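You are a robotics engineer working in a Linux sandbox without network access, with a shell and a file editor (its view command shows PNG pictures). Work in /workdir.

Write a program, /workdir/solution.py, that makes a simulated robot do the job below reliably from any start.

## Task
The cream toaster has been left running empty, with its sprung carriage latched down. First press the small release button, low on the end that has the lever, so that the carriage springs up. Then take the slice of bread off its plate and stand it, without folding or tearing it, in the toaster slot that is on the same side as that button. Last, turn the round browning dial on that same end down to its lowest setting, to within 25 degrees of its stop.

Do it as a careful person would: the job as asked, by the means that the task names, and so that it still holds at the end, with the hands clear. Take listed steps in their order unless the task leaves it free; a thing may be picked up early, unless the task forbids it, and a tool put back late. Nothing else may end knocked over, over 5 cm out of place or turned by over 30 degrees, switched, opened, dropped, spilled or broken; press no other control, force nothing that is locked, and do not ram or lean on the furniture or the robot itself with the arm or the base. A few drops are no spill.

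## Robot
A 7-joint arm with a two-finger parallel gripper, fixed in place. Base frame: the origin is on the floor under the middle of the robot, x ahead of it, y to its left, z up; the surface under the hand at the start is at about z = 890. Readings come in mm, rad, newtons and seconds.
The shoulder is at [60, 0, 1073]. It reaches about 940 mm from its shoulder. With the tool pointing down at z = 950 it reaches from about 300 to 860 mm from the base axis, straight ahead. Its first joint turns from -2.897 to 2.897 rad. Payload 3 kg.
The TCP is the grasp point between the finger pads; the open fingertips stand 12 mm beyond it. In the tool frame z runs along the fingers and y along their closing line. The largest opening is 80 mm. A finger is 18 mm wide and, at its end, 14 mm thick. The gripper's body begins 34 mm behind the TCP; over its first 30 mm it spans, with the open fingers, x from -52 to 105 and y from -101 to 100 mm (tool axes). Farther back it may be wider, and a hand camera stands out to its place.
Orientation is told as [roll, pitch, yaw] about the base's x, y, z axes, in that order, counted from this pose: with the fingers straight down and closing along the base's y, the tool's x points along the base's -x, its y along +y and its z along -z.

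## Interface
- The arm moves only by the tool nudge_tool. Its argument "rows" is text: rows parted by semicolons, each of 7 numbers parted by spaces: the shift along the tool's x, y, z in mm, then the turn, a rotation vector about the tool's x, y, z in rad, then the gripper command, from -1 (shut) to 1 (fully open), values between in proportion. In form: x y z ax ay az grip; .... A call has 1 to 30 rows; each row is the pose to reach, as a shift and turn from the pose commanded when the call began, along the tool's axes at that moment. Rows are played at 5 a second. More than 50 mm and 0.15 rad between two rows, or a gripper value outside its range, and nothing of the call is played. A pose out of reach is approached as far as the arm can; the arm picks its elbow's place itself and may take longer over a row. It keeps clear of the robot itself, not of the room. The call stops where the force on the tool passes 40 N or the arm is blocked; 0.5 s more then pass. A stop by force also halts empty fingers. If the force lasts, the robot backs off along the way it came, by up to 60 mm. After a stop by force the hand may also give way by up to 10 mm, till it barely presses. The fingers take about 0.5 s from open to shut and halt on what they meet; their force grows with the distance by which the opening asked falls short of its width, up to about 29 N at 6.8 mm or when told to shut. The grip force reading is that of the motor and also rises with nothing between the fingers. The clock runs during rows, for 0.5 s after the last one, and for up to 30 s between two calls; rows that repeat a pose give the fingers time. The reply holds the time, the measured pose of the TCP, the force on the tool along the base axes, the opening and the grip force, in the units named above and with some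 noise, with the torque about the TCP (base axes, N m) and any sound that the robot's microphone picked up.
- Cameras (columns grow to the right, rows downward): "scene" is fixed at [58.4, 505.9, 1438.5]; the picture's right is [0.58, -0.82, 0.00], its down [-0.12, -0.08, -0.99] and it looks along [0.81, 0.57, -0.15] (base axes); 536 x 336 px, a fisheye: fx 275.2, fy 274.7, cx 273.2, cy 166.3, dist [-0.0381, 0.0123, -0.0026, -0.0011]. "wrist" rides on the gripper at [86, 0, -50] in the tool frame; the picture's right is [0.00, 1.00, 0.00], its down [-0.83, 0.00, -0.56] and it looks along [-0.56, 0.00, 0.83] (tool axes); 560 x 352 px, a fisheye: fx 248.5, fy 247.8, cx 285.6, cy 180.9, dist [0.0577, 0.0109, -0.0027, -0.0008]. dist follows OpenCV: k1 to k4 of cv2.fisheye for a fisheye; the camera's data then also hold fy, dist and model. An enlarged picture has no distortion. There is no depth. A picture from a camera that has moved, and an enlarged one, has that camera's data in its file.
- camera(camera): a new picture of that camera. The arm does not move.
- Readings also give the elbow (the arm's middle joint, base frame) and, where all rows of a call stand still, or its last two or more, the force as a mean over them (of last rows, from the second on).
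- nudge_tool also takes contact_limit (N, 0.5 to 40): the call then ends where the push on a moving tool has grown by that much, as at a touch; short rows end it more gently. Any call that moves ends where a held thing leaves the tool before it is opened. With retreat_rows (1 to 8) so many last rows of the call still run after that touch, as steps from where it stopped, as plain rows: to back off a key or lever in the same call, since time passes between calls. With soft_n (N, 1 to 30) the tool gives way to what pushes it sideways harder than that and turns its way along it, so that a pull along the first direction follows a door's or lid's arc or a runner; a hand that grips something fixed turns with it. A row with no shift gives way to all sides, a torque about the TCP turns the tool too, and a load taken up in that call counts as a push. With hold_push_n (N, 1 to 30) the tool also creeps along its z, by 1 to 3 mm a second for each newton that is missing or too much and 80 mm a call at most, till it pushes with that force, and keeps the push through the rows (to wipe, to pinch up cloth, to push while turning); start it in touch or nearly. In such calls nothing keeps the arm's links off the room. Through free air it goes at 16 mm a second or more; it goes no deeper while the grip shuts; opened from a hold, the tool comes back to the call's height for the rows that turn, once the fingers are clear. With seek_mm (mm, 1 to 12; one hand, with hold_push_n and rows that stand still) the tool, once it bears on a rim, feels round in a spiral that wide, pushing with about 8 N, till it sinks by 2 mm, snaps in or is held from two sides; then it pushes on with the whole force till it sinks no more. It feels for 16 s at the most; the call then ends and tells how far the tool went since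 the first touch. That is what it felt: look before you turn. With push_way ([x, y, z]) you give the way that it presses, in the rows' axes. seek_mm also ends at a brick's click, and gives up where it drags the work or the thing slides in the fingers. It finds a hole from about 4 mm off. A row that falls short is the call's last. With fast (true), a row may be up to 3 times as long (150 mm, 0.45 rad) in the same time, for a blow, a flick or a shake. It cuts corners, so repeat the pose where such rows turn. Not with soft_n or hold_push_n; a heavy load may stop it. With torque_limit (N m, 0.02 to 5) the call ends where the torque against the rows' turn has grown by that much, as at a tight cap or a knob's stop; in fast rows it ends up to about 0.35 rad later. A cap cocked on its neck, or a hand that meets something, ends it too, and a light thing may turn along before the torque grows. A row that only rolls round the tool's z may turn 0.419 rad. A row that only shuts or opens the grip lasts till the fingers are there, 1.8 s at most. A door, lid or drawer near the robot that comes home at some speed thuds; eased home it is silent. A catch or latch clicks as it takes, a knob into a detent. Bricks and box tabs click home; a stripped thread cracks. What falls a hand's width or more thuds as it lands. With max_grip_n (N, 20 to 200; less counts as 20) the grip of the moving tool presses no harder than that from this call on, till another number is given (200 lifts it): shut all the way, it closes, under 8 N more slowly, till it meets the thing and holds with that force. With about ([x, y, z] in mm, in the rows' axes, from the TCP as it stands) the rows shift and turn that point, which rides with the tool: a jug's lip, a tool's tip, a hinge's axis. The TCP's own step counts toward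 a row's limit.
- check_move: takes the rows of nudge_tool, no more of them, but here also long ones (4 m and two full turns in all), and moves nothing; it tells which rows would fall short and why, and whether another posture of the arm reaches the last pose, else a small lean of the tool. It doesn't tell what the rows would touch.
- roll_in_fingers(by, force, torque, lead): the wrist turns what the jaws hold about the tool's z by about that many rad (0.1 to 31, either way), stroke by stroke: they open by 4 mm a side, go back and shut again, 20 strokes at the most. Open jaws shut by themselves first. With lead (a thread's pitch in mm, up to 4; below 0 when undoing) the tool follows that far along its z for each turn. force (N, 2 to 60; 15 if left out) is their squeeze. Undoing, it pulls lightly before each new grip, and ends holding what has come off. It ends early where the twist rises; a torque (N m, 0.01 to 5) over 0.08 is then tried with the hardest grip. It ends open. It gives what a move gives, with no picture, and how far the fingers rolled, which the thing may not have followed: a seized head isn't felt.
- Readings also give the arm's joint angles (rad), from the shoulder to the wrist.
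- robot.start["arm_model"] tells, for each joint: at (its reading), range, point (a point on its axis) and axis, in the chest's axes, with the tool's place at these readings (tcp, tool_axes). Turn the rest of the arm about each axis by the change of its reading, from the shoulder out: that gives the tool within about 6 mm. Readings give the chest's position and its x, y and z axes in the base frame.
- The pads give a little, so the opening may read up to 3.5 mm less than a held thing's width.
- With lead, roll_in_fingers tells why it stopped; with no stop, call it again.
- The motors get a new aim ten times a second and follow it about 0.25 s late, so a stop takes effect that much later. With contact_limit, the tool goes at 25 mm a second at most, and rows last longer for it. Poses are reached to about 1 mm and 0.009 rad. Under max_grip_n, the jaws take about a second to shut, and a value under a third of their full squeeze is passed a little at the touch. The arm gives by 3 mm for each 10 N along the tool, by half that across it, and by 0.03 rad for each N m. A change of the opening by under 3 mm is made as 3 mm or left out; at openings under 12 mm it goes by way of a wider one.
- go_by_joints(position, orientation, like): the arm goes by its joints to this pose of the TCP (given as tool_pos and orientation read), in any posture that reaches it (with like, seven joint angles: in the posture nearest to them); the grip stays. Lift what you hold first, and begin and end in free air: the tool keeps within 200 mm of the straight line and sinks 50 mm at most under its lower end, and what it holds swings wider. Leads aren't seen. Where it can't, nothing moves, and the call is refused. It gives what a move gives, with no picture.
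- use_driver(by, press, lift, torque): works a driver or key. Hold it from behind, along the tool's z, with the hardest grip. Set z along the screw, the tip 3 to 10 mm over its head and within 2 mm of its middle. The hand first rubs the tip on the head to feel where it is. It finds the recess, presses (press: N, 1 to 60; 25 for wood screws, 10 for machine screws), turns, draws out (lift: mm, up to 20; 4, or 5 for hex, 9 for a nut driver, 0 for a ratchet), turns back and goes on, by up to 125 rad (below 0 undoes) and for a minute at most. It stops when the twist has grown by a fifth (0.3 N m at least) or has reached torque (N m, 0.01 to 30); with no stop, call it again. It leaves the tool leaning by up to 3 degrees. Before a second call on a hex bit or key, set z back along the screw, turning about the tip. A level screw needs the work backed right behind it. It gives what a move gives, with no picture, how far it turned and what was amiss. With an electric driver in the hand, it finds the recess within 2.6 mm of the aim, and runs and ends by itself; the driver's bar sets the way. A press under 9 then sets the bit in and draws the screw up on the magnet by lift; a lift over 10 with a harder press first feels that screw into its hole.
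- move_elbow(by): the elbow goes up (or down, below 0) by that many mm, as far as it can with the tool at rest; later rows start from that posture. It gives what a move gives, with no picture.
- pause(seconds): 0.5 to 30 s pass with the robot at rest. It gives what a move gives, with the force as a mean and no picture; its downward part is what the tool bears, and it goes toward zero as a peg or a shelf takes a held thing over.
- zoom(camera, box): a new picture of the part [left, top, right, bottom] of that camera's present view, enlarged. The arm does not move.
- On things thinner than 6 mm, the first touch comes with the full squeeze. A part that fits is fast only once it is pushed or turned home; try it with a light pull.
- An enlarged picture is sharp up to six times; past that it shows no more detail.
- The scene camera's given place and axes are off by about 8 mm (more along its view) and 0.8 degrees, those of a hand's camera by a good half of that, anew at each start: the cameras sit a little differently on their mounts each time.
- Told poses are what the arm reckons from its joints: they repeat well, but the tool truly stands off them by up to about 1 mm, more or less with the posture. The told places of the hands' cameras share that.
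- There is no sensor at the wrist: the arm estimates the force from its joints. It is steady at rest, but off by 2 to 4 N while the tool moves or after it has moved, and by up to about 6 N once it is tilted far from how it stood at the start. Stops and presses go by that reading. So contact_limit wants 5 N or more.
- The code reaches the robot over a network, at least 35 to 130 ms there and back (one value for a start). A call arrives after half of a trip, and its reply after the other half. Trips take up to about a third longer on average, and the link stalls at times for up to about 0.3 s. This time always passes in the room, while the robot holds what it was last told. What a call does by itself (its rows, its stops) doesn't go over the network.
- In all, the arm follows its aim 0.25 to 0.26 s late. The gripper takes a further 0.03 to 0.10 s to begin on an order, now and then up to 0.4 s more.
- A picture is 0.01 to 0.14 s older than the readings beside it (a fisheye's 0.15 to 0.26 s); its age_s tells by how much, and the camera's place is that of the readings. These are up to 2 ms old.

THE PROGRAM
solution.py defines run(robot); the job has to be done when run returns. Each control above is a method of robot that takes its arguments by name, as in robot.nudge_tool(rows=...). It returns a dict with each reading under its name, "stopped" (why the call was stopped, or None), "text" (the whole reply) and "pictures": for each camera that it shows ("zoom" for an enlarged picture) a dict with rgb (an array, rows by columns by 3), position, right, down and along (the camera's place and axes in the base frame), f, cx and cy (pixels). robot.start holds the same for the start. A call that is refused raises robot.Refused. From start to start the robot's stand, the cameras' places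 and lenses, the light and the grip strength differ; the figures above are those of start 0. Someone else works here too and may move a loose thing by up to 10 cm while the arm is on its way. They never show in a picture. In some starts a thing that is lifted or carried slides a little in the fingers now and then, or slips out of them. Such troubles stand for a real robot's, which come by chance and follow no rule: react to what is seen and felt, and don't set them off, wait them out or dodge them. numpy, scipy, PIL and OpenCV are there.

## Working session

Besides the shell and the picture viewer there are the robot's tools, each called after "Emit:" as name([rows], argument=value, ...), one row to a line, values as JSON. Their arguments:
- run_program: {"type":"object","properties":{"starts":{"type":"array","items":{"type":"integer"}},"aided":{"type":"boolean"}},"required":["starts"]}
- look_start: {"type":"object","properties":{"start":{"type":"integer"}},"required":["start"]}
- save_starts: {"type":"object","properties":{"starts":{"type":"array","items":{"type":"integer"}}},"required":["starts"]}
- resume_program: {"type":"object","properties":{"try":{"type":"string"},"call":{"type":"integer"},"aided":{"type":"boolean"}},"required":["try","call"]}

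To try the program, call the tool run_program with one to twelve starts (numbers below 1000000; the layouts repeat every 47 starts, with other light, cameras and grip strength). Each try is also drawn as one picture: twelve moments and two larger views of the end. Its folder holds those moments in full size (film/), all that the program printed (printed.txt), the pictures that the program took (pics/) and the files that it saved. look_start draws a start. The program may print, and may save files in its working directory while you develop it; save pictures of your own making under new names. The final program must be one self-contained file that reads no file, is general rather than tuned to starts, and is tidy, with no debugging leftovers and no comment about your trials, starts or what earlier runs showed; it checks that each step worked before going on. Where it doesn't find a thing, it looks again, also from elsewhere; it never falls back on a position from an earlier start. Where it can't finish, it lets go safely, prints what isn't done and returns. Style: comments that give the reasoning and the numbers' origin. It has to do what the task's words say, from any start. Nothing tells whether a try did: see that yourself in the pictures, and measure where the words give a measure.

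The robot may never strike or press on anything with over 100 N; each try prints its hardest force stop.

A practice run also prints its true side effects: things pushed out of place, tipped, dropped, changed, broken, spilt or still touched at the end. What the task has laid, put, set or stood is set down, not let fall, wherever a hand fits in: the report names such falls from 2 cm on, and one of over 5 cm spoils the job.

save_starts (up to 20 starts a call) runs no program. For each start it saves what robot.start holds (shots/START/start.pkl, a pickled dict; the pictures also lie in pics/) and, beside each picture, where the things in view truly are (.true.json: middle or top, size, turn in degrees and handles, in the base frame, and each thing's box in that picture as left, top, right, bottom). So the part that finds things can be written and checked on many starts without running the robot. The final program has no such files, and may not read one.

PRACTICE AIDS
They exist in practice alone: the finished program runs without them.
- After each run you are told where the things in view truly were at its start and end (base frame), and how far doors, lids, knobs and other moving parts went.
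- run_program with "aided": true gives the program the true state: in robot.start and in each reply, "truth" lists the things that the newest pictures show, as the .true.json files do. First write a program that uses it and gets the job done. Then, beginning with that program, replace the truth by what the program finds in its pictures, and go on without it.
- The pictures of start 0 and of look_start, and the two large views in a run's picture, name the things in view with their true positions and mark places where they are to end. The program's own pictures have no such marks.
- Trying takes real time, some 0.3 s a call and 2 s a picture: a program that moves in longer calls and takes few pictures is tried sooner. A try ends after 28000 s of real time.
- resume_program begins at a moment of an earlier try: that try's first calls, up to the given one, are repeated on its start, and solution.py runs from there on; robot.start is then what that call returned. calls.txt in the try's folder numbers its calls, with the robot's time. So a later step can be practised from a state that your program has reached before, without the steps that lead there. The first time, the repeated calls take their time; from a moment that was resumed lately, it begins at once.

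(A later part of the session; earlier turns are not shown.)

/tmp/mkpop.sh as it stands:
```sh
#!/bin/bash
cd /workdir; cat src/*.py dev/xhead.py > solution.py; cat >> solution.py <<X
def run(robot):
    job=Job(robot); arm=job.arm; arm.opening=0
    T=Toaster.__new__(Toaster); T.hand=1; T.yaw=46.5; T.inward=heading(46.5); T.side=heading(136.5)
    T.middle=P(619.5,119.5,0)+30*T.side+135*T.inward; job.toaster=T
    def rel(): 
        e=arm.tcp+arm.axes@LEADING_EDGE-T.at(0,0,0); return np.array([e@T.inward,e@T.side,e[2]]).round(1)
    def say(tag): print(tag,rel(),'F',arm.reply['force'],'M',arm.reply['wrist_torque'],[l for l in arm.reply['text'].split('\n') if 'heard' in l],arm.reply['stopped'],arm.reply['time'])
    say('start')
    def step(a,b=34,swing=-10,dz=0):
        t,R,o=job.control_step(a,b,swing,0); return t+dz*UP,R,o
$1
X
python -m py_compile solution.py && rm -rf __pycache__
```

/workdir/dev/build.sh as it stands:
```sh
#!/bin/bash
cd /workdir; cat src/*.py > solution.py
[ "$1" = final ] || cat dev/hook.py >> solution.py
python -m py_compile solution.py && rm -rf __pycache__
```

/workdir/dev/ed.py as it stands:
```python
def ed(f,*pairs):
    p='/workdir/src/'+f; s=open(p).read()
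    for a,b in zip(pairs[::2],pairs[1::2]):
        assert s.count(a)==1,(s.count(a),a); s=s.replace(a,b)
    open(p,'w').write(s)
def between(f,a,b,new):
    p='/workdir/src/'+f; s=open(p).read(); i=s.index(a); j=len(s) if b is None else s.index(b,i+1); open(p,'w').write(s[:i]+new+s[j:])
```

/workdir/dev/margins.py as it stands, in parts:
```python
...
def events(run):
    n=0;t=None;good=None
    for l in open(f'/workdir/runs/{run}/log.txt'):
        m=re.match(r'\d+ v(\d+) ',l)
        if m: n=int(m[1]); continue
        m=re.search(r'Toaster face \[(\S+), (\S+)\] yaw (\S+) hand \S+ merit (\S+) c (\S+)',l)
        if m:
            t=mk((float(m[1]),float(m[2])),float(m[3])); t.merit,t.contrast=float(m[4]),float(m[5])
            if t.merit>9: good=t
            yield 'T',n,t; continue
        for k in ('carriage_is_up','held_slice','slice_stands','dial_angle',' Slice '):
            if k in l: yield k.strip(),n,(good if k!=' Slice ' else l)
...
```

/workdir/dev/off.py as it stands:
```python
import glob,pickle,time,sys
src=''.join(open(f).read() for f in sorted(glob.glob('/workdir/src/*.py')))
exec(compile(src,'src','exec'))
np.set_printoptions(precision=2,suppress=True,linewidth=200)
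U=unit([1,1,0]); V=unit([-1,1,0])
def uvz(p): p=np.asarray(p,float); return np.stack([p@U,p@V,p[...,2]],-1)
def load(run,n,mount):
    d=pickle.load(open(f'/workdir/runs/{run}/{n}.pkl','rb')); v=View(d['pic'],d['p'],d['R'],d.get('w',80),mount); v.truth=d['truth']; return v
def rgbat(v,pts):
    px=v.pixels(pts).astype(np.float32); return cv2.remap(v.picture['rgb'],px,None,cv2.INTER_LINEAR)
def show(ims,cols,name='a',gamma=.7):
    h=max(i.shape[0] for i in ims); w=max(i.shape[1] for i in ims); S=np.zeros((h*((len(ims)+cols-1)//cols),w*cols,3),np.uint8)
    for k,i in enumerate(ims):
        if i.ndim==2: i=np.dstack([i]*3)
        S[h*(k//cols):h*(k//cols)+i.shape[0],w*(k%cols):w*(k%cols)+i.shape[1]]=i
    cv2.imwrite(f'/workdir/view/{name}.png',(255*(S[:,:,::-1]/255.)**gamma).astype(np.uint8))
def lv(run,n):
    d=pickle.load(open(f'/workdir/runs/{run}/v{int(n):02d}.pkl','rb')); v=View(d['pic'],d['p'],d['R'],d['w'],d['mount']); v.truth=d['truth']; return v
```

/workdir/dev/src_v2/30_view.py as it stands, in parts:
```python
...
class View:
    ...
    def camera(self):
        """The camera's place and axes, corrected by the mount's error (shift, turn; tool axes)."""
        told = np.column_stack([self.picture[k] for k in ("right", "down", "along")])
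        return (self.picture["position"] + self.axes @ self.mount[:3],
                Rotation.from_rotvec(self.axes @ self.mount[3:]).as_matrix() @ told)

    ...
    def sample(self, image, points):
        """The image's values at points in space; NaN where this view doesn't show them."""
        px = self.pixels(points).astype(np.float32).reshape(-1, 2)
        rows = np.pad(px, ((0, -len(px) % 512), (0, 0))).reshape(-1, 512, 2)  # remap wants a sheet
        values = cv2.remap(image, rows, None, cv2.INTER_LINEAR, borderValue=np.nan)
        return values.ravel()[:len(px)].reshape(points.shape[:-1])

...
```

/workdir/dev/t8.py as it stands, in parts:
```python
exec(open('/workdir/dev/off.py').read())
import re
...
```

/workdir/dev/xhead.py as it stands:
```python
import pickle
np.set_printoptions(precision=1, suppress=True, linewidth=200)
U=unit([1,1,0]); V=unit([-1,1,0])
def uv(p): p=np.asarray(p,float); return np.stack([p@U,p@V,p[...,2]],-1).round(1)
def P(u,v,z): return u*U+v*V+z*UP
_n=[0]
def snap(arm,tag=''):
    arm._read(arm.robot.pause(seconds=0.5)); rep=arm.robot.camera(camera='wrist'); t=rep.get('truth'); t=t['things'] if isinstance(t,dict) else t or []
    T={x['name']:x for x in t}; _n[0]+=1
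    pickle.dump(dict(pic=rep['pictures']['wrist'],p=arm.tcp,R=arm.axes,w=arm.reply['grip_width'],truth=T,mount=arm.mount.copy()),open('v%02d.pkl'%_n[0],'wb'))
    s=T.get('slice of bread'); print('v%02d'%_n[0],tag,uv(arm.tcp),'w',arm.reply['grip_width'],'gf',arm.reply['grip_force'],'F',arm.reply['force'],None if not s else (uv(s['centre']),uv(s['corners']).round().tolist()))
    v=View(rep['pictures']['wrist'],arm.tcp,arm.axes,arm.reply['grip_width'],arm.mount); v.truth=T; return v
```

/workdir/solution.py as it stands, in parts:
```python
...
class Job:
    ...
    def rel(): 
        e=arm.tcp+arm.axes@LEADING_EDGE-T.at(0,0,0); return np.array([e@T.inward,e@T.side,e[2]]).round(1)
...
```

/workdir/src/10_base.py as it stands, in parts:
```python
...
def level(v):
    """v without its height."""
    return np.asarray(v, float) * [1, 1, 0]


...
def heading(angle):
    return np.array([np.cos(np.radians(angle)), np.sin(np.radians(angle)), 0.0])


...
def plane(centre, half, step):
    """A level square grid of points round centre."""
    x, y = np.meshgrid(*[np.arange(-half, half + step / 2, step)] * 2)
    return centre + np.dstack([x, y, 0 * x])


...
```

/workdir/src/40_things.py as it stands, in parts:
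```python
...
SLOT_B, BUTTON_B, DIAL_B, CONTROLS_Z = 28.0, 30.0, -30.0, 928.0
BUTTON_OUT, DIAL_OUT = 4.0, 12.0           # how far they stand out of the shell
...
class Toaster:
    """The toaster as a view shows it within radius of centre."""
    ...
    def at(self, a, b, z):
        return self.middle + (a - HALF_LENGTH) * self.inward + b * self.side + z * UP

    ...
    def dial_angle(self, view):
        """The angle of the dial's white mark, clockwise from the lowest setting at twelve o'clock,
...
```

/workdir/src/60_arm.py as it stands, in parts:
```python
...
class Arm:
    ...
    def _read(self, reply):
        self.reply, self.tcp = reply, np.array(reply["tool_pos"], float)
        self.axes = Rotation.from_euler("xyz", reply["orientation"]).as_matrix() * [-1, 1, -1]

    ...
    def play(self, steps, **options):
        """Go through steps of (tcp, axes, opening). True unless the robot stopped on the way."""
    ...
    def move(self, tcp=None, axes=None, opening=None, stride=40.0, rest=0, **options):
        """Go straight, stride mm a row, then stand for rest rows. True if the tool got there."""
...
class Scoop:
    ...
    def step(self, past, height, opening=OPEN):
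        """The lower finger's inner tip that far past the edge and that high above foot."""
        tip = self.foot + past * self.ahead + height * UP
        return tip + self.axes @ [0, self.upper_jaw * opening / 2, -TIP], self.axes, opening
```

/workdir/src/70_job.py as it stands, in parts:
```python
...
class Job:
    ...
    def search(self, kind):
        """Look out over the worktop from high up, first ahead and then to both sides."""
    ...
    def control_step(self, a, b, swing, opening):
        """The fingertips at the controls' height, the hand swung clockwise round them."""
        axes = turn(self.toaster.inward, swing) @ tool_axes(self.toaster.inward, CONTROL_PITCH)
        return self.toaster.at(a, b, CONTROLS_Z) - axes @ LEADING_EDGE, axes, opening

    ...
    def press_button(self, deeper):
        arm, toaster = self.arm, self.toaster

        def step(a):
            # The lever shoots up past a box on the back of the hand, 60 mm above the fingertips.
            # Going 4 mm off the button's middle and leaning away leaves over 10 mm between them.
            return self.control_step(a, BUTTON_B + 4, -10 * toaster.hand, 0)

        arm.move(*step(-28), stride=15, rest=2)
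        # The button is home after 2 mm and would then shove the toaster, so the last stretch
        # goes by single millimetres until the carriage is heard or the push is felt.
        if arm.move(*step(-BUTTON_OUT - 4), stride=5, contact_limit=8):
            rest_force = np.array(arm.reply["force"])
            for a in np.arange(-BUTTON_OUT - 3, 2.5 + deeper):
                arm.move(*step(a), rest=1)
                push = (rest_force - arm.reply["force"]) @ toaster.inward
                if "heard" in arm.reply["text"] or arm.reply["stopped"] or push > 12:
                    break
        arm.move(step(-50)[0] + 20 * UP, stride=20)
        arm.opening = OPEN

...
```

Emit:
resume_program(try="053_start61234", call=25, aided=true)

```text
start 61234: the program ran to its end; ended at 809 s after 658 calls; force stops 1, the hardest at 40 N; side effects: none; picture: runs/056_start61234/film.png
truly, at the start (base frame, mm): slice of bread middle [438.0, 240.0, 903.0]; toaster browning dial middle [347.0, 517.0, 928.0], turned to 100.0 degrees (shut 0.0, open 250.0); dish paste tub middle [28.0, 665.0, 908.0], turned -45.0 degrees
truly, at the end (base frame, mm): toaster cancel button middle [309.0, 559.0, 928.0], slid to -0.0 (shut 0.0, open 2.0); slice of bread middle [438.0, 240.0, 903.0]; left toaster slot top [405.0, 656.0, 1010.0], turned 46.0 degrees; toaster browning dial middle [349.0, 515.0, 928.0], turned to 100.0 degrees (shut 0.0, open 250.0); toaster lever middle [404.0, 614.0, 1016.0], slid to -0.0 (shut 0.0, open 76.0); toaster middle [425.0, 637.0, 985.0], turned -44.0 degrees; side plate middle [438.0, 241.0, 900.0], turned -45.0 degrees; kettle switch middle [255.0, 782.0, 928.0], turned to 0.0 degrees (shut 0.0, open 14.0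); dish paste tub middle [28.0, 665.0, 908.0], turned -45.0 degrees; kettle middle [306.0, 867.0, 1004.0], turned -45.0 degrees; sandwich pack cover middle [651.0, 348.0, 939.0], turned -51.0 degrees; ham sandwich middle [653.0, 350.0, 916.0]; still water bottle middle [686.0, 516.0, 996.0], turned -45.0 degrees; sandwich pack middle [654.0, 350.0, 894.0], turned -51.0 degrees; kettle lid middle [287.0, 888.0, 1105.0], turned to -0.0 degrees (shut 0.0, open 82.0); lid middle [686.0, 516.0, 1100.0], turned -45.0 degrees
truly, parts that move: toaster browning dial turns from 0 (shut) to 250 (open) degrees: 100 at the start, 100 to 100 on the way, 100 at the end; toaster lever slides from 0 (shut) to 76 (open) mm: 75.2 at the start, -0 to 75.4 on the way, -0 at the end; kettle lid turns from 0 (shut) to 82 (open) degrees: -0 at the start, -0 to -0 on the way, -0 at the end; kettle switch turns from 0 (shut) to 14 (open) degrees: 0 at the start, 0 to 0 on the way, 0 at the end; toaster cancel button slides from 0 (shut) to 2 (open) mm: -0 at the start, -0 to 2 on the way, -0 at the end
0.3 -0.2] -3 [ -3.3  34.5 927.8] shift [-0.7 -0.7]  [-0.3, -1.0, 0.9]
5 [-0.  -0.4 -0.1] -4 [ -3.   33.1 927.3] shift [-0.7 -0.7]  [-1.4, -1.8, 1.2]
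6 [-0.3 -0.3  0.3] -3 [ -3.6  33.9 928.4] shift [-0.7 -0.7]  [1.4, -1.7, -0.6]
7 [-0.2 -0.   0.6] -3 [ -3.6  34.2 928.9] shift [-0.7 -0.7]  [1.4, -1.2, -1.6]
8 [0.5 0.3 0. ] -4 [ -3.3  34.7 927.6] shift [-0.7 -0.7]  [0.7, -1.8, -0.4]
9 [-0.2 -0.4  0.6] -3 [ -3.7  33.9 927.9] shift [-0.7 -0.7]  [2.4, -1.5, -1.7]
10 [ 0.  -0.5  0.1] -2 [ -2.1  33.7 927.9] shift [-0.7 -0.7]  [-1.5, -3.5, 0.4]
11 [0.3 0.1 0.5] -3 [ -2.9  34.3 928.3] shift [-0.7 -0.7]  [-0.2, -1.7, 0.1]
12 [-0.5  0.  -0. ] -3 [ -3.3  33.9 928.2] shift [-0.7 -0.7]  [0.3, -1.4, -1.2]
13 [-0.4  0.2  0.4] -3 [ -3.8  34.7 928.8] shift [-0.7 -0.7]  [1.6, 0.0, -0.3]
14 [ 0.1 -0.3  0.4] -3 [ -3.1  33.9 928. ] shift [-0.7 -0.7]  [0.0, -1.4, 0.1]
15 [0.  0.  0.3] -3 [ -2.9  34.  928.7] shift [-0.7 -0.7]  [1.2, -2.0, -2.1]
16 [-0.4  0.4  0.2] -3 [ -3.6  34.6 928.8] shift [-0.7 -0.7]  [1.0, -1.8, -3.3]
17 [ 0.3 -0.4  0.4] -3 [ -3.5  33.  929. ] shift [-0.7 -0.7]  [-0.4, -0.5, -0.1]
18 [-0.3 -0.5  0.4] -3 [ -3.6  33.  928.9] shift [-0.7 -2.1]  [0.7, -0.9, -2.3]
19 [ 0.4  0.5 -0. ] -4 [ -3.4  33.8 927.2] shift [-1.4 -2.8]  [-1.1, -1.3, -0.3]
20 [-0.2 -0.6  0.2] 0 [-46.7  29.6 947.8] shift [-1.4 -2.8]  [2.7, 1.2, 0.0]
21 [ 0.2  0.4 -0.3] 0 [-45.5  29.1 948.2] shift [-1.4 -2.8]  [1.0, 0.0, -0.1]
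22 [-0.3  0.2  0.4] 0 [-47.2  31.4 949.5] shift [-1.4 -2.8]  [2.4, 0.6, -1.4]
23 [ 0.5 -0.4 -0. ] 0 [-45.7  29.2 948.6] shift [-1.4 -2.8]  [0.8, 2.0, -0.2]
24 [ 0.4 -0.1  0.1] 0 [-46.1  30.4 948.7] shift [-1.4 -2.8]  [0.2, 1.3, -1.2]
25 [-0.5  0.2  0.5] 0 [-47.   29.9 948.4] shift [-1.4 -2.8]  [1.3, -0.2, 0.1]
26 [0.3 0.5 0.2] 0 [-46.4  30.5 948.5] shift [-1.4 -2.8]  [-0.6, -0.2, 1.1]
27 [-0.3  0.3 -0.3] 0 [-46.8  30.  948.1] shift [-1.4 -2.8]  [-0.1, -0.9, -0.2]
28 [ 0.3 -0.5  0.4] 0 [-45.9  29.2 948.8] shift [-1.4 -2.8]  [-0.2, 0.8, -0.5]
29 [-0.3 -0.1 -0.2] 0 [-47.1  31.  948.3] shift [-1.4 -2.8]  [0.6, -0.4, 0.0]
30 [ 0.2 -0.4 -0.1] 0 [-45.6  28.6 947.7] shift [-1.4 -2.8]  [3.3, -0.1, -1.1]
31 [-0.5 -0.3 -0.1] 0 [-46.3  30.4 947.9] shift [-1.4 -2.8]  [1.2, 1.7, -0.6]
32 [-0.4  0.2 -0.1] 0 [-47.3  30.6 948.3] shift [-1.4 -2.8]  [0.9, 0.1, 1.2]
33 [ 0.2  0.2 -0.1] 0 [-46.2  29.7 948.8] shift [-1.4 -2.8]  [1.1, -0.2, -0.4]
34 [0.4 0.2 0.4] 0 [-45.6  30.  948.3] shift [-1.4 -2.8]  [0.9, 0.2, 0.6]
35 [-0.2  0.1 -0.4] 0 [-46.7  30.8 948.5] shift [-1.4 -2.8]  [0.9, 0.3, 0.8]
```

```bash
cd /workdir && head -8 runs/056_start61234/printed.txt | cut -c1-700
```

```text
start [-28.4  33.9 928.1] F [1.0, 0.5, -0.4] M [-0.07, -0.04, 0.16] [] None 40.1
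[618.  120.2 928. ] {'name': 'toaster cancel button', 'centre': [308.0, 562.0, 928.0], 'handles': [[306.0, 561.0, 928.0]], 'moves': 'slides', 'axis': [0.71, 0.71, 0.0], 'now': -0.0, 'shut_open': [0.0, 2.0]}
0 [ 0.  0. -0.] -3 [ -3.2  34.3 928. ] shift [0. 0.]  [-1.1, -1.2, 1.0]
1 [ 0.4 -0.2 -0.1] -4 [ -4.1  34.1 927.8] shift [0. 0.]  [-0.3, 0.3, -0.5]
2 [ 0.3 -0.1  0.1] -2 [ -2.4  33.9 928. ] shift [-1.4  0. ] STOP [-1.1, -1.2, -1.6]
3 [-0.5  0.3  0. ] -3 [ -3.6  34.5 928.7] shift [-0.7 -0.7]  [-1.7, -0.3, 0.2]
4 [-0.2  0.3 -0.2] -3 [ -3.3  34.5 927.8] shift [-0.7 -0.7]  [-0.3, -1.0, 0.9]
5 [-0.  -0.4 -0.1] -4 [ -3.   33.1 927.3] shift [-0.7 -0.7]  [-1.4, -1.8, 1.2]
```

```bash
cd /workdir && cat > /tmp/popbody.py <<'E'
    def truth():
        t=robot.camera(camera='wrist')['truth']; t=t['things'] if isinstance(t,dict) else t
        return {x['name']:x for x in t}
    rng=np.random.default_rng(1); M0=T.middle.copy(); piv0=None; q0=robot.start['joint angles']
    def home():
        t,R,_=step(-70,20,0,60)
        arm._read(robot.go_by_joints(position=t.tolist(),orientation=Rotation.from_matrix(R*[-1,1,-1]).as_euler('xyz').tolist(),like=q0))
    arm.move(*step(-60,34,0,30))
    for name,b,sw,op in VARIANTS:
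        stops=0; nop=0; deep=[]; shifts=[]
        for k in range(N):
            if k%4==0: home()
            arm.move(*step(-50,b,0,22)[:2],op,rest=1)
            if k%5==0:
                tr=truth(); piv=np.array(tr['toaster browning dial']['pivot'])
                if piv0 is None: piv0=piv
                T.middle=M0+level(piv-piv0); shifts.append(uv(T.middle-M0)[:2].tolist())
            j=rng.uniform(-1,1,3)*[.5,1,.6]
            st=lambda a: (*step(a+j[0],b+j[1],sw,j[2])[:2],op)
            arm.move(*st(-28),stride=15,rest=1); arm.move(*st(-8),stride=5,contact_limit=8)
            for a in np.arange(-6,2):
                arm.move(*st(a),rest=1)
                if 'heard' in arm.reply['text'] or arm.reply['stopped']: break
            stops+=bool(arm.reply['stopped']); nop+='heard' not in arm.reply['text']; deep.append(rel()[0])
            arm.play([(*step(*s)[:2],o) for s,o in (((-30,b,sw/2,10),op),((-60,b,0,30),0),((-70,20,0,65),0),((-70,0,0,105),0),((-65,0,0,145),0),((-35,0,0,157),0),((-8,0,0,157),0),((-8,0,0,145),0),((-8,0,0,134),0))])
            arm.move(*step(-8,0,0,68),stride=7,rest=1); arm.move(*step(-8,0,0,63),stride=1,rest=1,contact_limit=8)
            arm.play([step(*s) for s in ((-8,0,0,75),(-8,0,0,85),(-40,0,0,85),(-70,0,0,80))])
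        print(name,'stops',stops,'no pop',nop,'depth',np.round(np.percentile(deep,[0,50,100]),1),'shifts',shifts)
E
/tmp/mkpop.sh "    VARIANTS=[('one finger',47,0,20),('current',34,-10,0)]; N=50
$(cat /tmp/popbody.py)"
```

```text
(no output)
```

Emit:
resume_program(try="053_start61234", call=25, aided=true)

```text
start 61234: the program ran to its end; ended at 1710 s after 1089 calls; force stops 0; side effects: none; picture: runs/057_start61234/film.png
truly, at the start (base frame, mm): slice of bread middle [438.0, 240.0, 903.0]; toaster browning dial middle [347.0, 517.0, 928.0], turned to 100.0 degrees (shut 0.0, open 250.0); dish paste tub middle [28.0, 665.0, 908.0], turned -45.0 degrees
truly, at the end (base frame, mm): toaster cancel button middle [308.0, 556.0, 928.0], slid to -0.0 (shut 0.0, open 2.0); slice of bread middle [438.0, 240.0, 903.0]; toaster browning dial middle [349.0, 513.0, 928.0], turned to 100.0 degrees (shut 0.0, open 250.0); toaster lever middle [403.0, 613.0, 941.0], slid to 75.4 (shut 0.0, open 76.0); toaster middle [424.0, 635.0, 985.0], turned -43.0 degrees; side plate middle [438.0, 241.0, 900.0], turned -45.0 degrees; kettle switch middle [255.0, 782.0, 928.0], turned to 0.0 degrees (shut 0.0, open 14.0); dish paste tub middle [28.0, 665.0, 908.0], turned -45.0 degrees; kettle middle [306.0, 867.0, 1004.0], turned -45.0 degrees; sandwich pack cover middle [651.0, 348.0, 939.0], turned -51.0 degrees; ham sandwich middle [653.0, 350.0, 916.0]; still water bottle middle [686.0, 516.0, 996.0], turned -45.0 degrees; sandwich pack middle [654.0, 350.0, 894.0], turned -51.0 degrees; kettle lid middle [287.0, 888.0, 1105.0], turned to -0.0 degrees (shut 0.0, open 82.0); lid middle [686.0, 516.0, 1100.0], turned -45.0 degrees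; kettle base middle [284.0, 890.0, 901.0], turned -45.0 degrees
truly, parts that move: toaster browning dial turns from 0 (shut) to 250 (open) degrees: 100 at the start, 100 to 100 on the way, 100 at the end; toaster cancel button slides from 0 (shut) to 2 (open) mm: -0 at the start, -0 to 2 on the way, -0 at the end; toaster lever slides from 0 (shut) to 76 (open) mm: 75.2 at the start, -0 to 75.4 on the way, 75.4 at the end; kettle switch turns from 0 (shut) to 14 (open) degrees: 0 at the start, 0 to 0 on the way, 0 at the end; kettle lid turns from 0 (shut) to 82 (open) degrees: -0 at the start, -0 to -0 on the way, -0 at the end
start [-28.4  33.9 928.1] F [1.0, 0.5, -0.4] M [-0.07, -0.04, 0.16] [] None 40.1
one finger stops 0 no pop 0 depth [-4.5 -3.6 -2.3] shifts [[0.0, 0.0], [0.0, 0.0], [0.0, 0.0], [0.0, 0.0], [0.0, 0.0], [0.0, 0.0], [0.0, 0.0], [0.0, 0.0], [0.0, 0.0], [0.0, 0.0]]
current stops 0 no pop 0 depth [-5.4 -4.  -2.8] shifts [[0.0, 0.0], [-1.4, -1.4], [-1.4, -1.4], [-2.1, -3.5], [-2.1, -3.5], [-2.1, -3.5], [-2.1, -3.5], [-2.8, -4.2], [-2.8, -4.2], [-2.8, -4.2]]
```

```bash
cd /workdir && cp -r src dev/src_v4 && cat dev/ed.py && python - <<'E'
import re
p='/workdir/src/70_job.py'; s=open(p).read()
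old=s[s.index("        arm, toaster = self.arm, self.toaster\n\n        def step(a):"):s.index("        arm.move(*step(-28)")]
new='''        arm, toaster = self.arm, self.toaster

        def step(a):
            # One fingertip (14 mm thick, jaws 20 mm apart) covers the button. That keeps the hand
            # 47 mm to the side of the lever, which shoots up just behind the fingers.
            return self.control_step(a, BUTTON_B + 17, 0, 20)

'''
s=s.replace(old,new); open(p,'w').write(s)
E
sed -n '/def press_button/,/def release_carriage/p' src/70_job.py
sed -n 48,70p runs/053_start250001/log.txt | cut -c1-150; sed -n 47,68p runs/053_start333333/log.txt | cut -c1-150; grep calibrate runs/053_start{250001,333333}/log.txt
```

```text
def ed(f,*pairs):
    p='/workdir/src/'+f; s=open(p).read()
    for a,b in zip(pairs[::2],pairs[1::2]):
        assert s.count(a)==1,(s.count(a),a); s=s.replace(a,b)
    open(p,'w').write(s)
def between(f,a,b,new):
    p='/workdir/src/'+f; s=open(p).read(); i=s.index(a); j=len(s) if b is None else s.index(b,i+1); open(p,'w').write(s[:i]+new+s[j:])
    def press_button(self, deeper):
        arm, toaster = self.arm, self.toaster

        def step(a):
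            # One fingertip (14 mm thick, jaws 20 mm apart) covers the button. That keeps the hand
            # 47 mm to the side of the lever, which shoots up just behind the fingers.
            return self.control_step(a, BUTTON_B + 17, 0, 20)

        arm.move(*step(-28), stride=15, rest=2)
        # The button is home after 2 mm and would then shove the toaster, so the last stretch
        # goes by single millimetres until the carriage is heard or the push is felt.
        if arm.move(*step(-BUTTON_OUT - 4), stride=5, contact_limit=8):
            rest_force = np.array(arm.reply["force"])
            for a in np.arange(-BUTTON_OUT - 3, 2.5 + deeper):
                arm.move(*step(a), rest=1)
                push = (rest_force - arm.reply["force"]) @ toaster.inward
                if "heard" in arm.reply["text"] or arm.reply["stopped"] or push > 12:
                    break
        arm.move(step(-50)[0] + 20 * UP, stride=20)
        arm.opening = OPEN

    def release_carriage(self):
140 v21 [486.1, 49.1, 1030.8] w 79.9 gf 0.1 q [0.3, -0.5, 0.8, 2.8, 0.6, 0.3, -0.2]
140     Toaster face [618.8, 19.8] yaw 46.1 hand 1 merit 19.5 c 0.85 
144 v22 [564.6, 18.2, 958.0] w 79.9 gf 0.1 q [-1.2, -0.1, 2.1, 2.7, -0.0, -0.3, 0.2]
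144     Toaster face [620.1, 20.2] yaw 46.1 hand 1 merit 15.8 c 0.82 
144     Toaster face [620.1, 20.2] yaw 46.1 hand 1 merit 15.8 c 0.82 
144     dial_angle 98.0 
158   ! ['heard: click'] None [600.8, 19.4, 931.6] w 23.0 gf 34.2
166   ! ['heard: click'] None [601.3, 20.2, 931.5] w 23.0 gf 34.2
171 v23 [488.2, 47.7, 1029.3] w 79.9 gf 0.0 q [0.7, -0.4, 0.3, 2.8, -0.0, 0.2, 0.2]
171     Toaster face [619.3, 19.3] yaw 46.1 hand 1 merit 19.2 c 0.84 
175 v24 [564.1, 18.5, 958.0] w 79.9 gf 0.0 q [-1.1, -0.2, 1.9, 2.7, -0.2, -0.3, 0.4]
175     Toaster face [622.8, 20.4] yaw 46.1 hand 1 merit 15.6 c 0.81 
175     Toaster face [622.8, 20.4] yaw 46.1 hand 1 merit 15.6 c 0.81 
175     dial_angle 12.0 
188 v25 [488.8, 45.5, 1030.2] w 79.9 gf 0.0 q [0.7, -0.4, 0.4, 2.8, 0.1, 0.2, 0.1]
188     Toaster face [619.3, 18.8] yaw 46.3 hand 1 merit 19.7 c 0.86 
191 v26 [564.9, 17.9, 957.9] w 79.9 gf 0.0 q [-1.1, -0.1, 2.0, 2.7, -0.2, -0.3, 0.3]
191     Toaster face [622.0, 19.9] yaw 46.3 hand 1 merit 15.5 c 0.81 
191     Toaster face [622.0, 19.9] yaw 46.3 hand 1 merit 15.5 c 0.81 
191     dial_angle 10.0 
128 v21 [537.9, 103.4, 1031.1] w 80.0 gf 0.1 q [0.1, -0.4, 1.1, 2.6, 0.4, 0.3, 0.1]
128     Toaster face [671.3, 69.7] yaw 45.2 hand 1 merit 19.6 c 0.85 
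132 v22 [616.2, 69.2, 957.3] w 80.0 gf 0.0 q [-1.4, -0.3, 2.4, 2.5, 0.0, -0.2, 0.3]
132     Toaster face [673.7, 72.7] yaw 45.2 hand 1 merit 14.9 c 0.78 
132     Toaster face [673.7, 72.7] yaw 45.2 hand 1 merit 14.9 c 0.78 
132     dial_angle 90.0 
146   ! ['heard: click'] None [653.4, 70.7, 931.8] w 23.2 gf 23.1
158 v23 [540.5, 98.0, 1030.6] w 80.0 gf 0.0 q [-1.2, 0.3, 2.3, 2.5, -0.9, 0.4, 1.0]
158     Toaster face [671.1, 73.1] yaw 45.9 hand 1 merit 19.8 c 0.86 
161 v24 [615.5, 72.8, 957.8] w 80.0 gf 0.1 q [-1.3, -0.3, 2.2, 2.4, -0.8, -0.2, 1.0]
161     Toaster face [673.5, 74.3] yaw 45.9 hand 1 merit 14.5 c 0.76 
161     Toaster face [673.5, 74.3] yaw 45.9 hand 1 merit 14.5 c 0.76 
161     dial_angle 20.0 
167   ! ['heard: click'] None [653.5, 73.0, 930.4] w 23.3 gf 23.9
172 v25 [540.4, 99.8, 1029.3] w 80.0 gf 0.0 q [-1.4, 0.2, 2.5, 2.5, -0.8, 0.3, 0.9]
172     Toaster face [671.6, 76.0] yaw 46.4 hand 1 merit 19.6 c 0.85 
175 v26 [617.0, 74.5, 958.2] w 80.0 gf 0.0 q [-1.3, -0.3, 2.1, 2.3, -1.1, -0.2, 1.3]
175     Toaster face [675.2, 77.3] yaw 46.4 hand 1 merit 15.3 c 0.79 
175     Toaster face [675.2, 77.3] yaw 46.4 hand 1 merit 15.3 c 0.79 
175     dial_angle 4.0 
runs/053_start250001/log.txt:22     calibrate [-0.2  2.   5. ] [-7.5 -1.7 -2. ]
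runs/053_start333333/log.txt:35     calibrate [ 4.   3.4 -2.4] [ 2.6 -0.2  8.7]
```

```bash
cd /workdir && cat > /tmp/dv.py <<'E'
exec(open('/workdir/dev/off.py').read())
import re
ims=[]
for run in ('053_start250001','053_start333333','053_start101','053_start86420'):
    L=open(f'/workdir/runs/{run}/log.txt').read().split('\n')
    for i,l in enumerate(L):
        if 'dial_angle' in l:
            n=[re.search(r' v(\d\d) ',x).group(1) for x in L[:i] if re.search(r' v(\d\d) ',x)][-1]
            m=re.search(r'face \[(.*), (.*)\] yaw (\S+)',L[i-1]); u,vv,yaw=map(float,m.groups())
            T=Toaster.__new__(Toaster); T.hand=1; T.yaw=yaw; T.inward=heading(yaw); T.side=heading(yaw+90); T.middle=u*U+vv*V+30*T.side+135*T.inward
            v=lv(run,n)
            b,z=np.meshgrid(np.arange(20,-20,-.2),np.arange(24,-16,-.2))
            im=rgbat(v,T.at(-12,-30+b[...,None],928+z[...,None])).copy()
            cv2.circle(im,(100,120),55,(255,0,0),1); cv2.circle(im,(100,120),2,(255,0,0),1)
            cv2.putText(im,l.split()[2]+' '+run[9:],(2,195),0,.5,(0,255,0))
            ims.append(im)
show(ims,5)
E
python /tmp/dv.py
```

```text
(no output)
```

View /workdir/view/a.png

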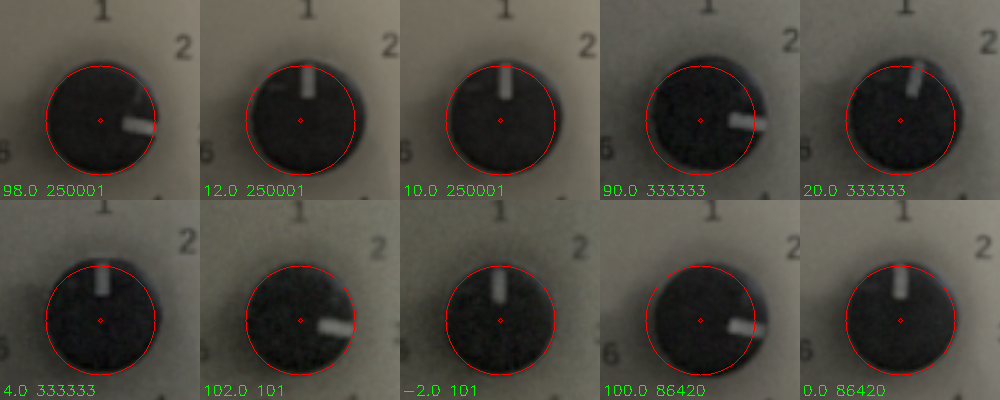

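```bash
cd /workdir && cat > /tmp/e.py <<'E'
exec(open('/workdir/dev/ed.py').read())
between('40_things.py',"        angles = np.arange(-54, 306, 2)","        light = sum(np.roll",'''        def light_at(spots):                   # mm to the right of the dial's axis, and above it
            return view.sample(view.light, self.at(-DIAL_OUT, DIAL_B - self.hand * spots[..., :1],
                                                   CONTROLS_Z + spots[..., 1:2]))

        # A millimetre off would mean 8 degrees, so the middle is taken from the black knob itself,
        # which fills over a third of this patch.
        patch = plane(0, 16, 0.5)
        light = light_at(patch)
        if np.isnan(light).any():
            return None
        middle = patch[light <= np.percentile(light, [15, 70]).mean()].mean(axis=0)
        angles = np.arange(-54, 306, 2)
        spokes = np.array([np.outer(np.arange(5, 8.6, 0.5), heading(90 - k)) for k in angles])
        light = light_at(middle + spokes).mean(axis=1)
''')
E
python /tmp/e.py; sed -n '/def dial_angle/,$p' src/40_things.py
cat > /tmp/dv2.py <<'E'
exec(open('/workdir/dev/off.py').read())
import re,os
for f in sorted(glob.glob('/workdir/runs/0*/log.txt')):
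    run=f.split('/')[3]
    if run[:3] not in ('017','018','019','047','048','050','051','053'): continue
    L=open(f).read().split('\n'); out=[]
    for i,l in enumerate(L):
        if 'dial_angle' in l:
            n=[re.search(r' v(\d\d) ',x).group(1) for x in L[:i] if re.search(r' v(\d\d) ',x)][-1]
            m=[re.search(r'face \[(.*?), (.*?)\] yaw (\S+)',x) for x in L[:i]]; m=[x for x in m if x][-1]; u,vv,yaw=map(float,m.groups())
            T=Toaster.__new__(Toaster); T.hand=1; T.yaw=yaw; T.inward=heading(yaw); T.side=heading(yaw+90); T.middle=u*U+vv*V+30*T.side+135*T.inward
            try: v=lv(run,n)
            except Exception as e: continue
            out.append('%s>%s'%(l.split()[2].replace('.0',''),T.dial_angle(v)))
    if out: print(run[4:],*out,end=' | ')
E
python /tmp/dv2.py | sed 's/\.0//g'
```

```text
    def dial_angle(self, view):
        """The angle of the dial's white mark, clockwise from the lowest setting at twelve o'clock,
        or None. The scale spans 250 degrees; the count breaks in the middle of the rest."""
        def light_at(spots):                   # mm to the right of the dial's axis, and above it
            return view.sample(view.light, self.at(-DIAL_OUT, DIAL_B - self.hand * spots[..., :1],
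                                                   CONTROLS_Z + spots[..., 1:2]))

        # A millimetre off would mean 8 degrees, so the middle is taken from the black knob itself,
        # which fills over a third of this patch.
        patch = plane(0, 16, 0.5)
        light = light_at(patch)
        if np.isnan(light).any():
            return None
        middle = patch[light <= np.percentile(light, [15, 70]).mean()].mean(axis=0)
        angles = np.arange(-54, 306, 2)
        spokes = np.array([np.outer(np.arange(5, 8.6, 0.5), heading(90 - k)) for k in angles])
        light = light_at(middle + spokes).mean(axis=1)
        light = sum(np.roll(light, k) for k in range(-3, 4)) / 7
        return float(angles[np.argmax(light)]) if light.max() - np.median(light) > 0.3 else None
start5 94>94 6>12 | start6 102>94 0>8 | start7 98>100 -2>2 | start8 96>96 2>4 | start10 96>96 0>10 | start11 102>98 -2>6 | start12 102>98 -4>6 | start13 100>96 0>10 | start14 98>96 2>10 | start15 98>94 4>4 | start16 98>98 2>4 | start17 104>100 -2>4 | start18 96>96 0>8 | start9 102>98 -2>6 | start1000 98>96 -2>4 | start19 98>94 2>10 | start20 96>98 2>4 | start2001 96>98 2>6 | start21 102>100 0>2 | start22 96>98 4>4 | start24 98>98 2>8 | start25 102>96 2>6 | start30002 100>96 0>8 | start400003 102>92 4>12 | start21 98>98 -4>2 | start19 100>94 4>12 | start19 96>92 4>12 | start21 98>100 2>2 | start101 102>96 -2>8 | start123457 102>98 -2>6 | start13579 100>100 0>2 | start2345 98>100 -2>8 | start250001 98>96 12>6 10>6 | start333333 90>98 20>18 4>4 | start44 100>94 0>10 | start480007 100>96 0>8 | start61234 98>96 0>12 | start654321 98>96 2>4 | start86420 100>96 0>8 | start888888 100>94 -2>10 | 
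```

```bash
cd /workdir && cat > /tmp/dv3.py <<'E'
exec(open('/workdir/dev/off.py').read())
import re,os
D=[]
for f in sorted(glob.glob('/workdir/runs/0*/log.txt')):
    run=f.split('/')[3]
    if run[:3] not in ('017','018','019','047','048','050','051','053'): continue
    L=open(f).read().split('\n')
    for i,l in enumerate(L):
        if 'dial_angle' in l:
            n=[re.search(r' v(\d\d) ',x).group(1) for x in L[:i] if re.search(r' v(\d\d) ',x)][-1]
            m=[re.search(r'face \[(.*?), (.*?)\] yaw (\S+)',x) for x in L[:i]]; m=[x for x in m if x][-1]; u,vv,yaw=map(float,m.groups())
            T=Toaster.__new__(Toaster); T.hand=1; T.yaw=yaw; T.inward=heading(yaw); T.side=heading(yaw+90); T.middle=u*U+vv*V+30*T.side+135*T.inward
            old=float(l.split()[2])
            if old!=20: D.append((T,lv(run,n),old))
def rd(self,view,fn):
    def light_at(spots): return view.sample(view.light, self.at(-DIAL_OUT, DIAL_B - self.hand * spots[..., :1], CONTROLS_Z + spots[..., 1:2]))
    middle=fn(light_at)
    angles = np.arange(-54, 306, 2)
    spokes = np.array([np.outer(np.arange(5, 8.6, 0.5), heading(90 - k)) for k in angles])
    light = light_at(middle + spokes).mean(axis=1)
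    light = sum(np.roll(light, k) for k in range(-3, 4)) / 7
    return angles[np.argmax(light)]
def thr(w):
    def fn(light_at):
        patch=plane(0,16,.5); light=light_at(patch); lo,hi=np.percentile(light,[15,70])
        return patch[light<=lo+w*(hi-lo)].mean(axis=0)
    return fn
def ring(r0,r1):
    def fn(light_at):
        c=plane(0,4,.25).reshape(-1,1,3); ways=np.array([heading(k) for k in range(0,360,10)])
        return c[np.argmax((light_at(c+r1*ways)-light_at(c+r0*ways)).mean(axis=1)),0]
    return fn
for name,fn in [('none',lambda l:np.zeros(3))]+[('thr%.2f'%w,thr(w)) for w in (.5,.35,.25,.15)]+[('ring%s-%s'%r,ring(*r)) for r in ((10,12),(10.5,11.5),(10.5,12.5),(11,12))]:
    e=np.array([(rd(T,v,fn)-(100 if old>50 else 0),old>50) for T,v,old in D])
    print(name,*['n=%d mean %.1f sd %.1f range %d..%d |'%(len(x),x.mean(),x.std(),x.min(),x.max()) for x in (e[e[:,1]==1,0],e[e[:,1]==0,0])])
E
python /tmp/dv3.py
```

```text
none n=40 mean -1.2 sd 2.6 range -10..2 | n=41 mean 1.3 sd 3.2 range -4..12 |
thr0.50 n=40 mean -3.4 sd 2.2 range -8..0 | n=41 mean 6.8 sd 3.1 range 2..12 |
thr0.35 n=40 mean -3.2 sd 1.3 range -6..0 | n=41 mean 4.0 sd 1.5 range 2..8 |
thr0.25 n=40 mean -4.4 sd 1.0 range -6..-2 | n=41 mean 4.2 sd 1.5 range 2..8 |
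thr0.15 n=40 mean -7.8 sd 1.5 range -12..-4 | n=41 mean 6.2 sd 1.5 range 4..10 |
ring10-12 n=40 mean 1.1 sd 1.3 range -2..4 | n=41 mean 0.3 sd 1.3 range -2..4 |
ring10.5-11.5 n=40 mean 2.8 sd 1.3 range 0..6 | n=41 mean -0.5 sd 1.2 range -2..2 |
ring10.5-12.5 n=40 mean 3.4 sd 1.5 range 0..8 | n=41 mean -0.3 sd 1.3 range -2..2 |
ring11-12 n=40 mean 4.9 sd 1.8 range 2..8 | n=41 mean -1.0 sd 2.2 range -6..4 |
```

```bash
cd /workdir && cat > /tmp/e.py <<'E'
exec(open('/workdir/dev/ed.py').read())
between('40_things.py',"        # A millimetre off would mean 8 degrees","        light = sum(np.roll",'''        angles = np.arange(-54, 306, 2)
        ways = np.array([heading(90 - angle) for angle in angles])
        # A millimetre off would mean 8 degrees, so the middle is taken from the black knob's own
        # outline, 11 mm from its axis.
        middles = plane(0, 4, 0.25).reshape(-1, 1, 3)
        outline = light_at(middles + 12 * ways) - light_at(middles + 10 * ways)
        middle = middles[np.argmax(np.nansum(outline, axis=1))]
        light = np.mean([light_at(middle + radius * ways) for radius in np.arange(5, 8.6, 0.5)], 0)
''')
E
python /tmp/e.py; sed -n '/def dial_angle/,$p' src/40_things.py; python /tmp/dv2.py | sed 's/\.0//g; s/start//g'; dev/build.sh final; awk 'length>100' solution.py; grep -n -i -E "DEV|hook|pickle|open\(|truth|start [0-9]|trial" solution.py; wc -l solution.py; python -m pyflakes solution.py 2>&1 | head
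```

```text
    def dial_angle(self, view):
        """The angle of the dial's white mark, clockwise from the lowest setting at twelve o'clock,
        or None. The scale spans 250 degrees; the count breaks in the middle of the rest."""
        def light_at(spots):                   # mm to the right of the dial's axis, and above it
            return view.sample(view.light, self.at(-DIAL_OUT, DIAL_B - self.hand * spots[..., :1],
                                                   CONTROLS_Z + spots[..., 1:2]))

        angles = np.arange(-54, 306, 2)
        ways = np.array([heading(90 - angle) for angle in angles])
        # A millimetre off would mean 8 degrees, so the middle is taken from the black knob's own
        # outline, 11 mm from its axis.
        middles = plane(0, 4, 0.25).reshape(-1, 1, 3)
        outline = light_at(middles + 12 * ways) - light_at(middles + 10 * ways)
        middle = middles[np.argmax(np.nansum(outline, axis=1))]
        light = np.mean([light_at(middle + radius * ways) for radius in np.arange(5, 8.6, 0.5)], 0)
        light = sum(np.roll(light, k) for k in range(-3, 4)) / 7
        return float(angles[np.argmax(light)]) if light.max() - np.median(light) > 0.3 else None
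5 94>100 6>2 | 6 102>102 0>0 | 7 98>102 -2>-2 | 8 96>98 2>0 | 10 96>104 0>2 | 11 102>104 -2>0 | 12 102>102 -4>0 | 13 100>102 0>2 | 14 98>100 2>0 | 15 98>100 4>0 | 16 98>100 2>0 | 17 104>100 -2>0 | 18 96>102 0>0 | 9 102>102 -2>0 | 1000 98>100 -2>0 | 19 98>102 2>2 | 20 96>102 2>0 | 2001 96>100 2>2 | 21 102>102 0>-2 | 22 96>102 4>2 | 24 98>102 2>2 | 25 102>100 2>0 | 30002 100>102 0>4 | 400003 102>102 4>0 | 21 98>100 -4>-2 | 19 100>102 4>2 | 19 96>100 4>0 | 21 98>102 2>-2 | 101 102>104 -2>0 | 123457 102>100 -2>0 | 13579 100>100 0>-2 | 2345 98>104 -2>2 | 250001 98>100 12>0 10>0 | 333333 90>100 20>16 4>0 | 44 100>102 0>0 | 480007 100>102 0>0 | 61234 98>100 0>0 | 654321 98>100 2>0 | 86420 100>100 0>-2 | 888888 100>100 -2>0 | 984 solution.py
python3.13: No module named pyflakes
```

```bash
cd /workdir && cp solution.py /tmp/clean_v5.py
```

```text
(no output)
```

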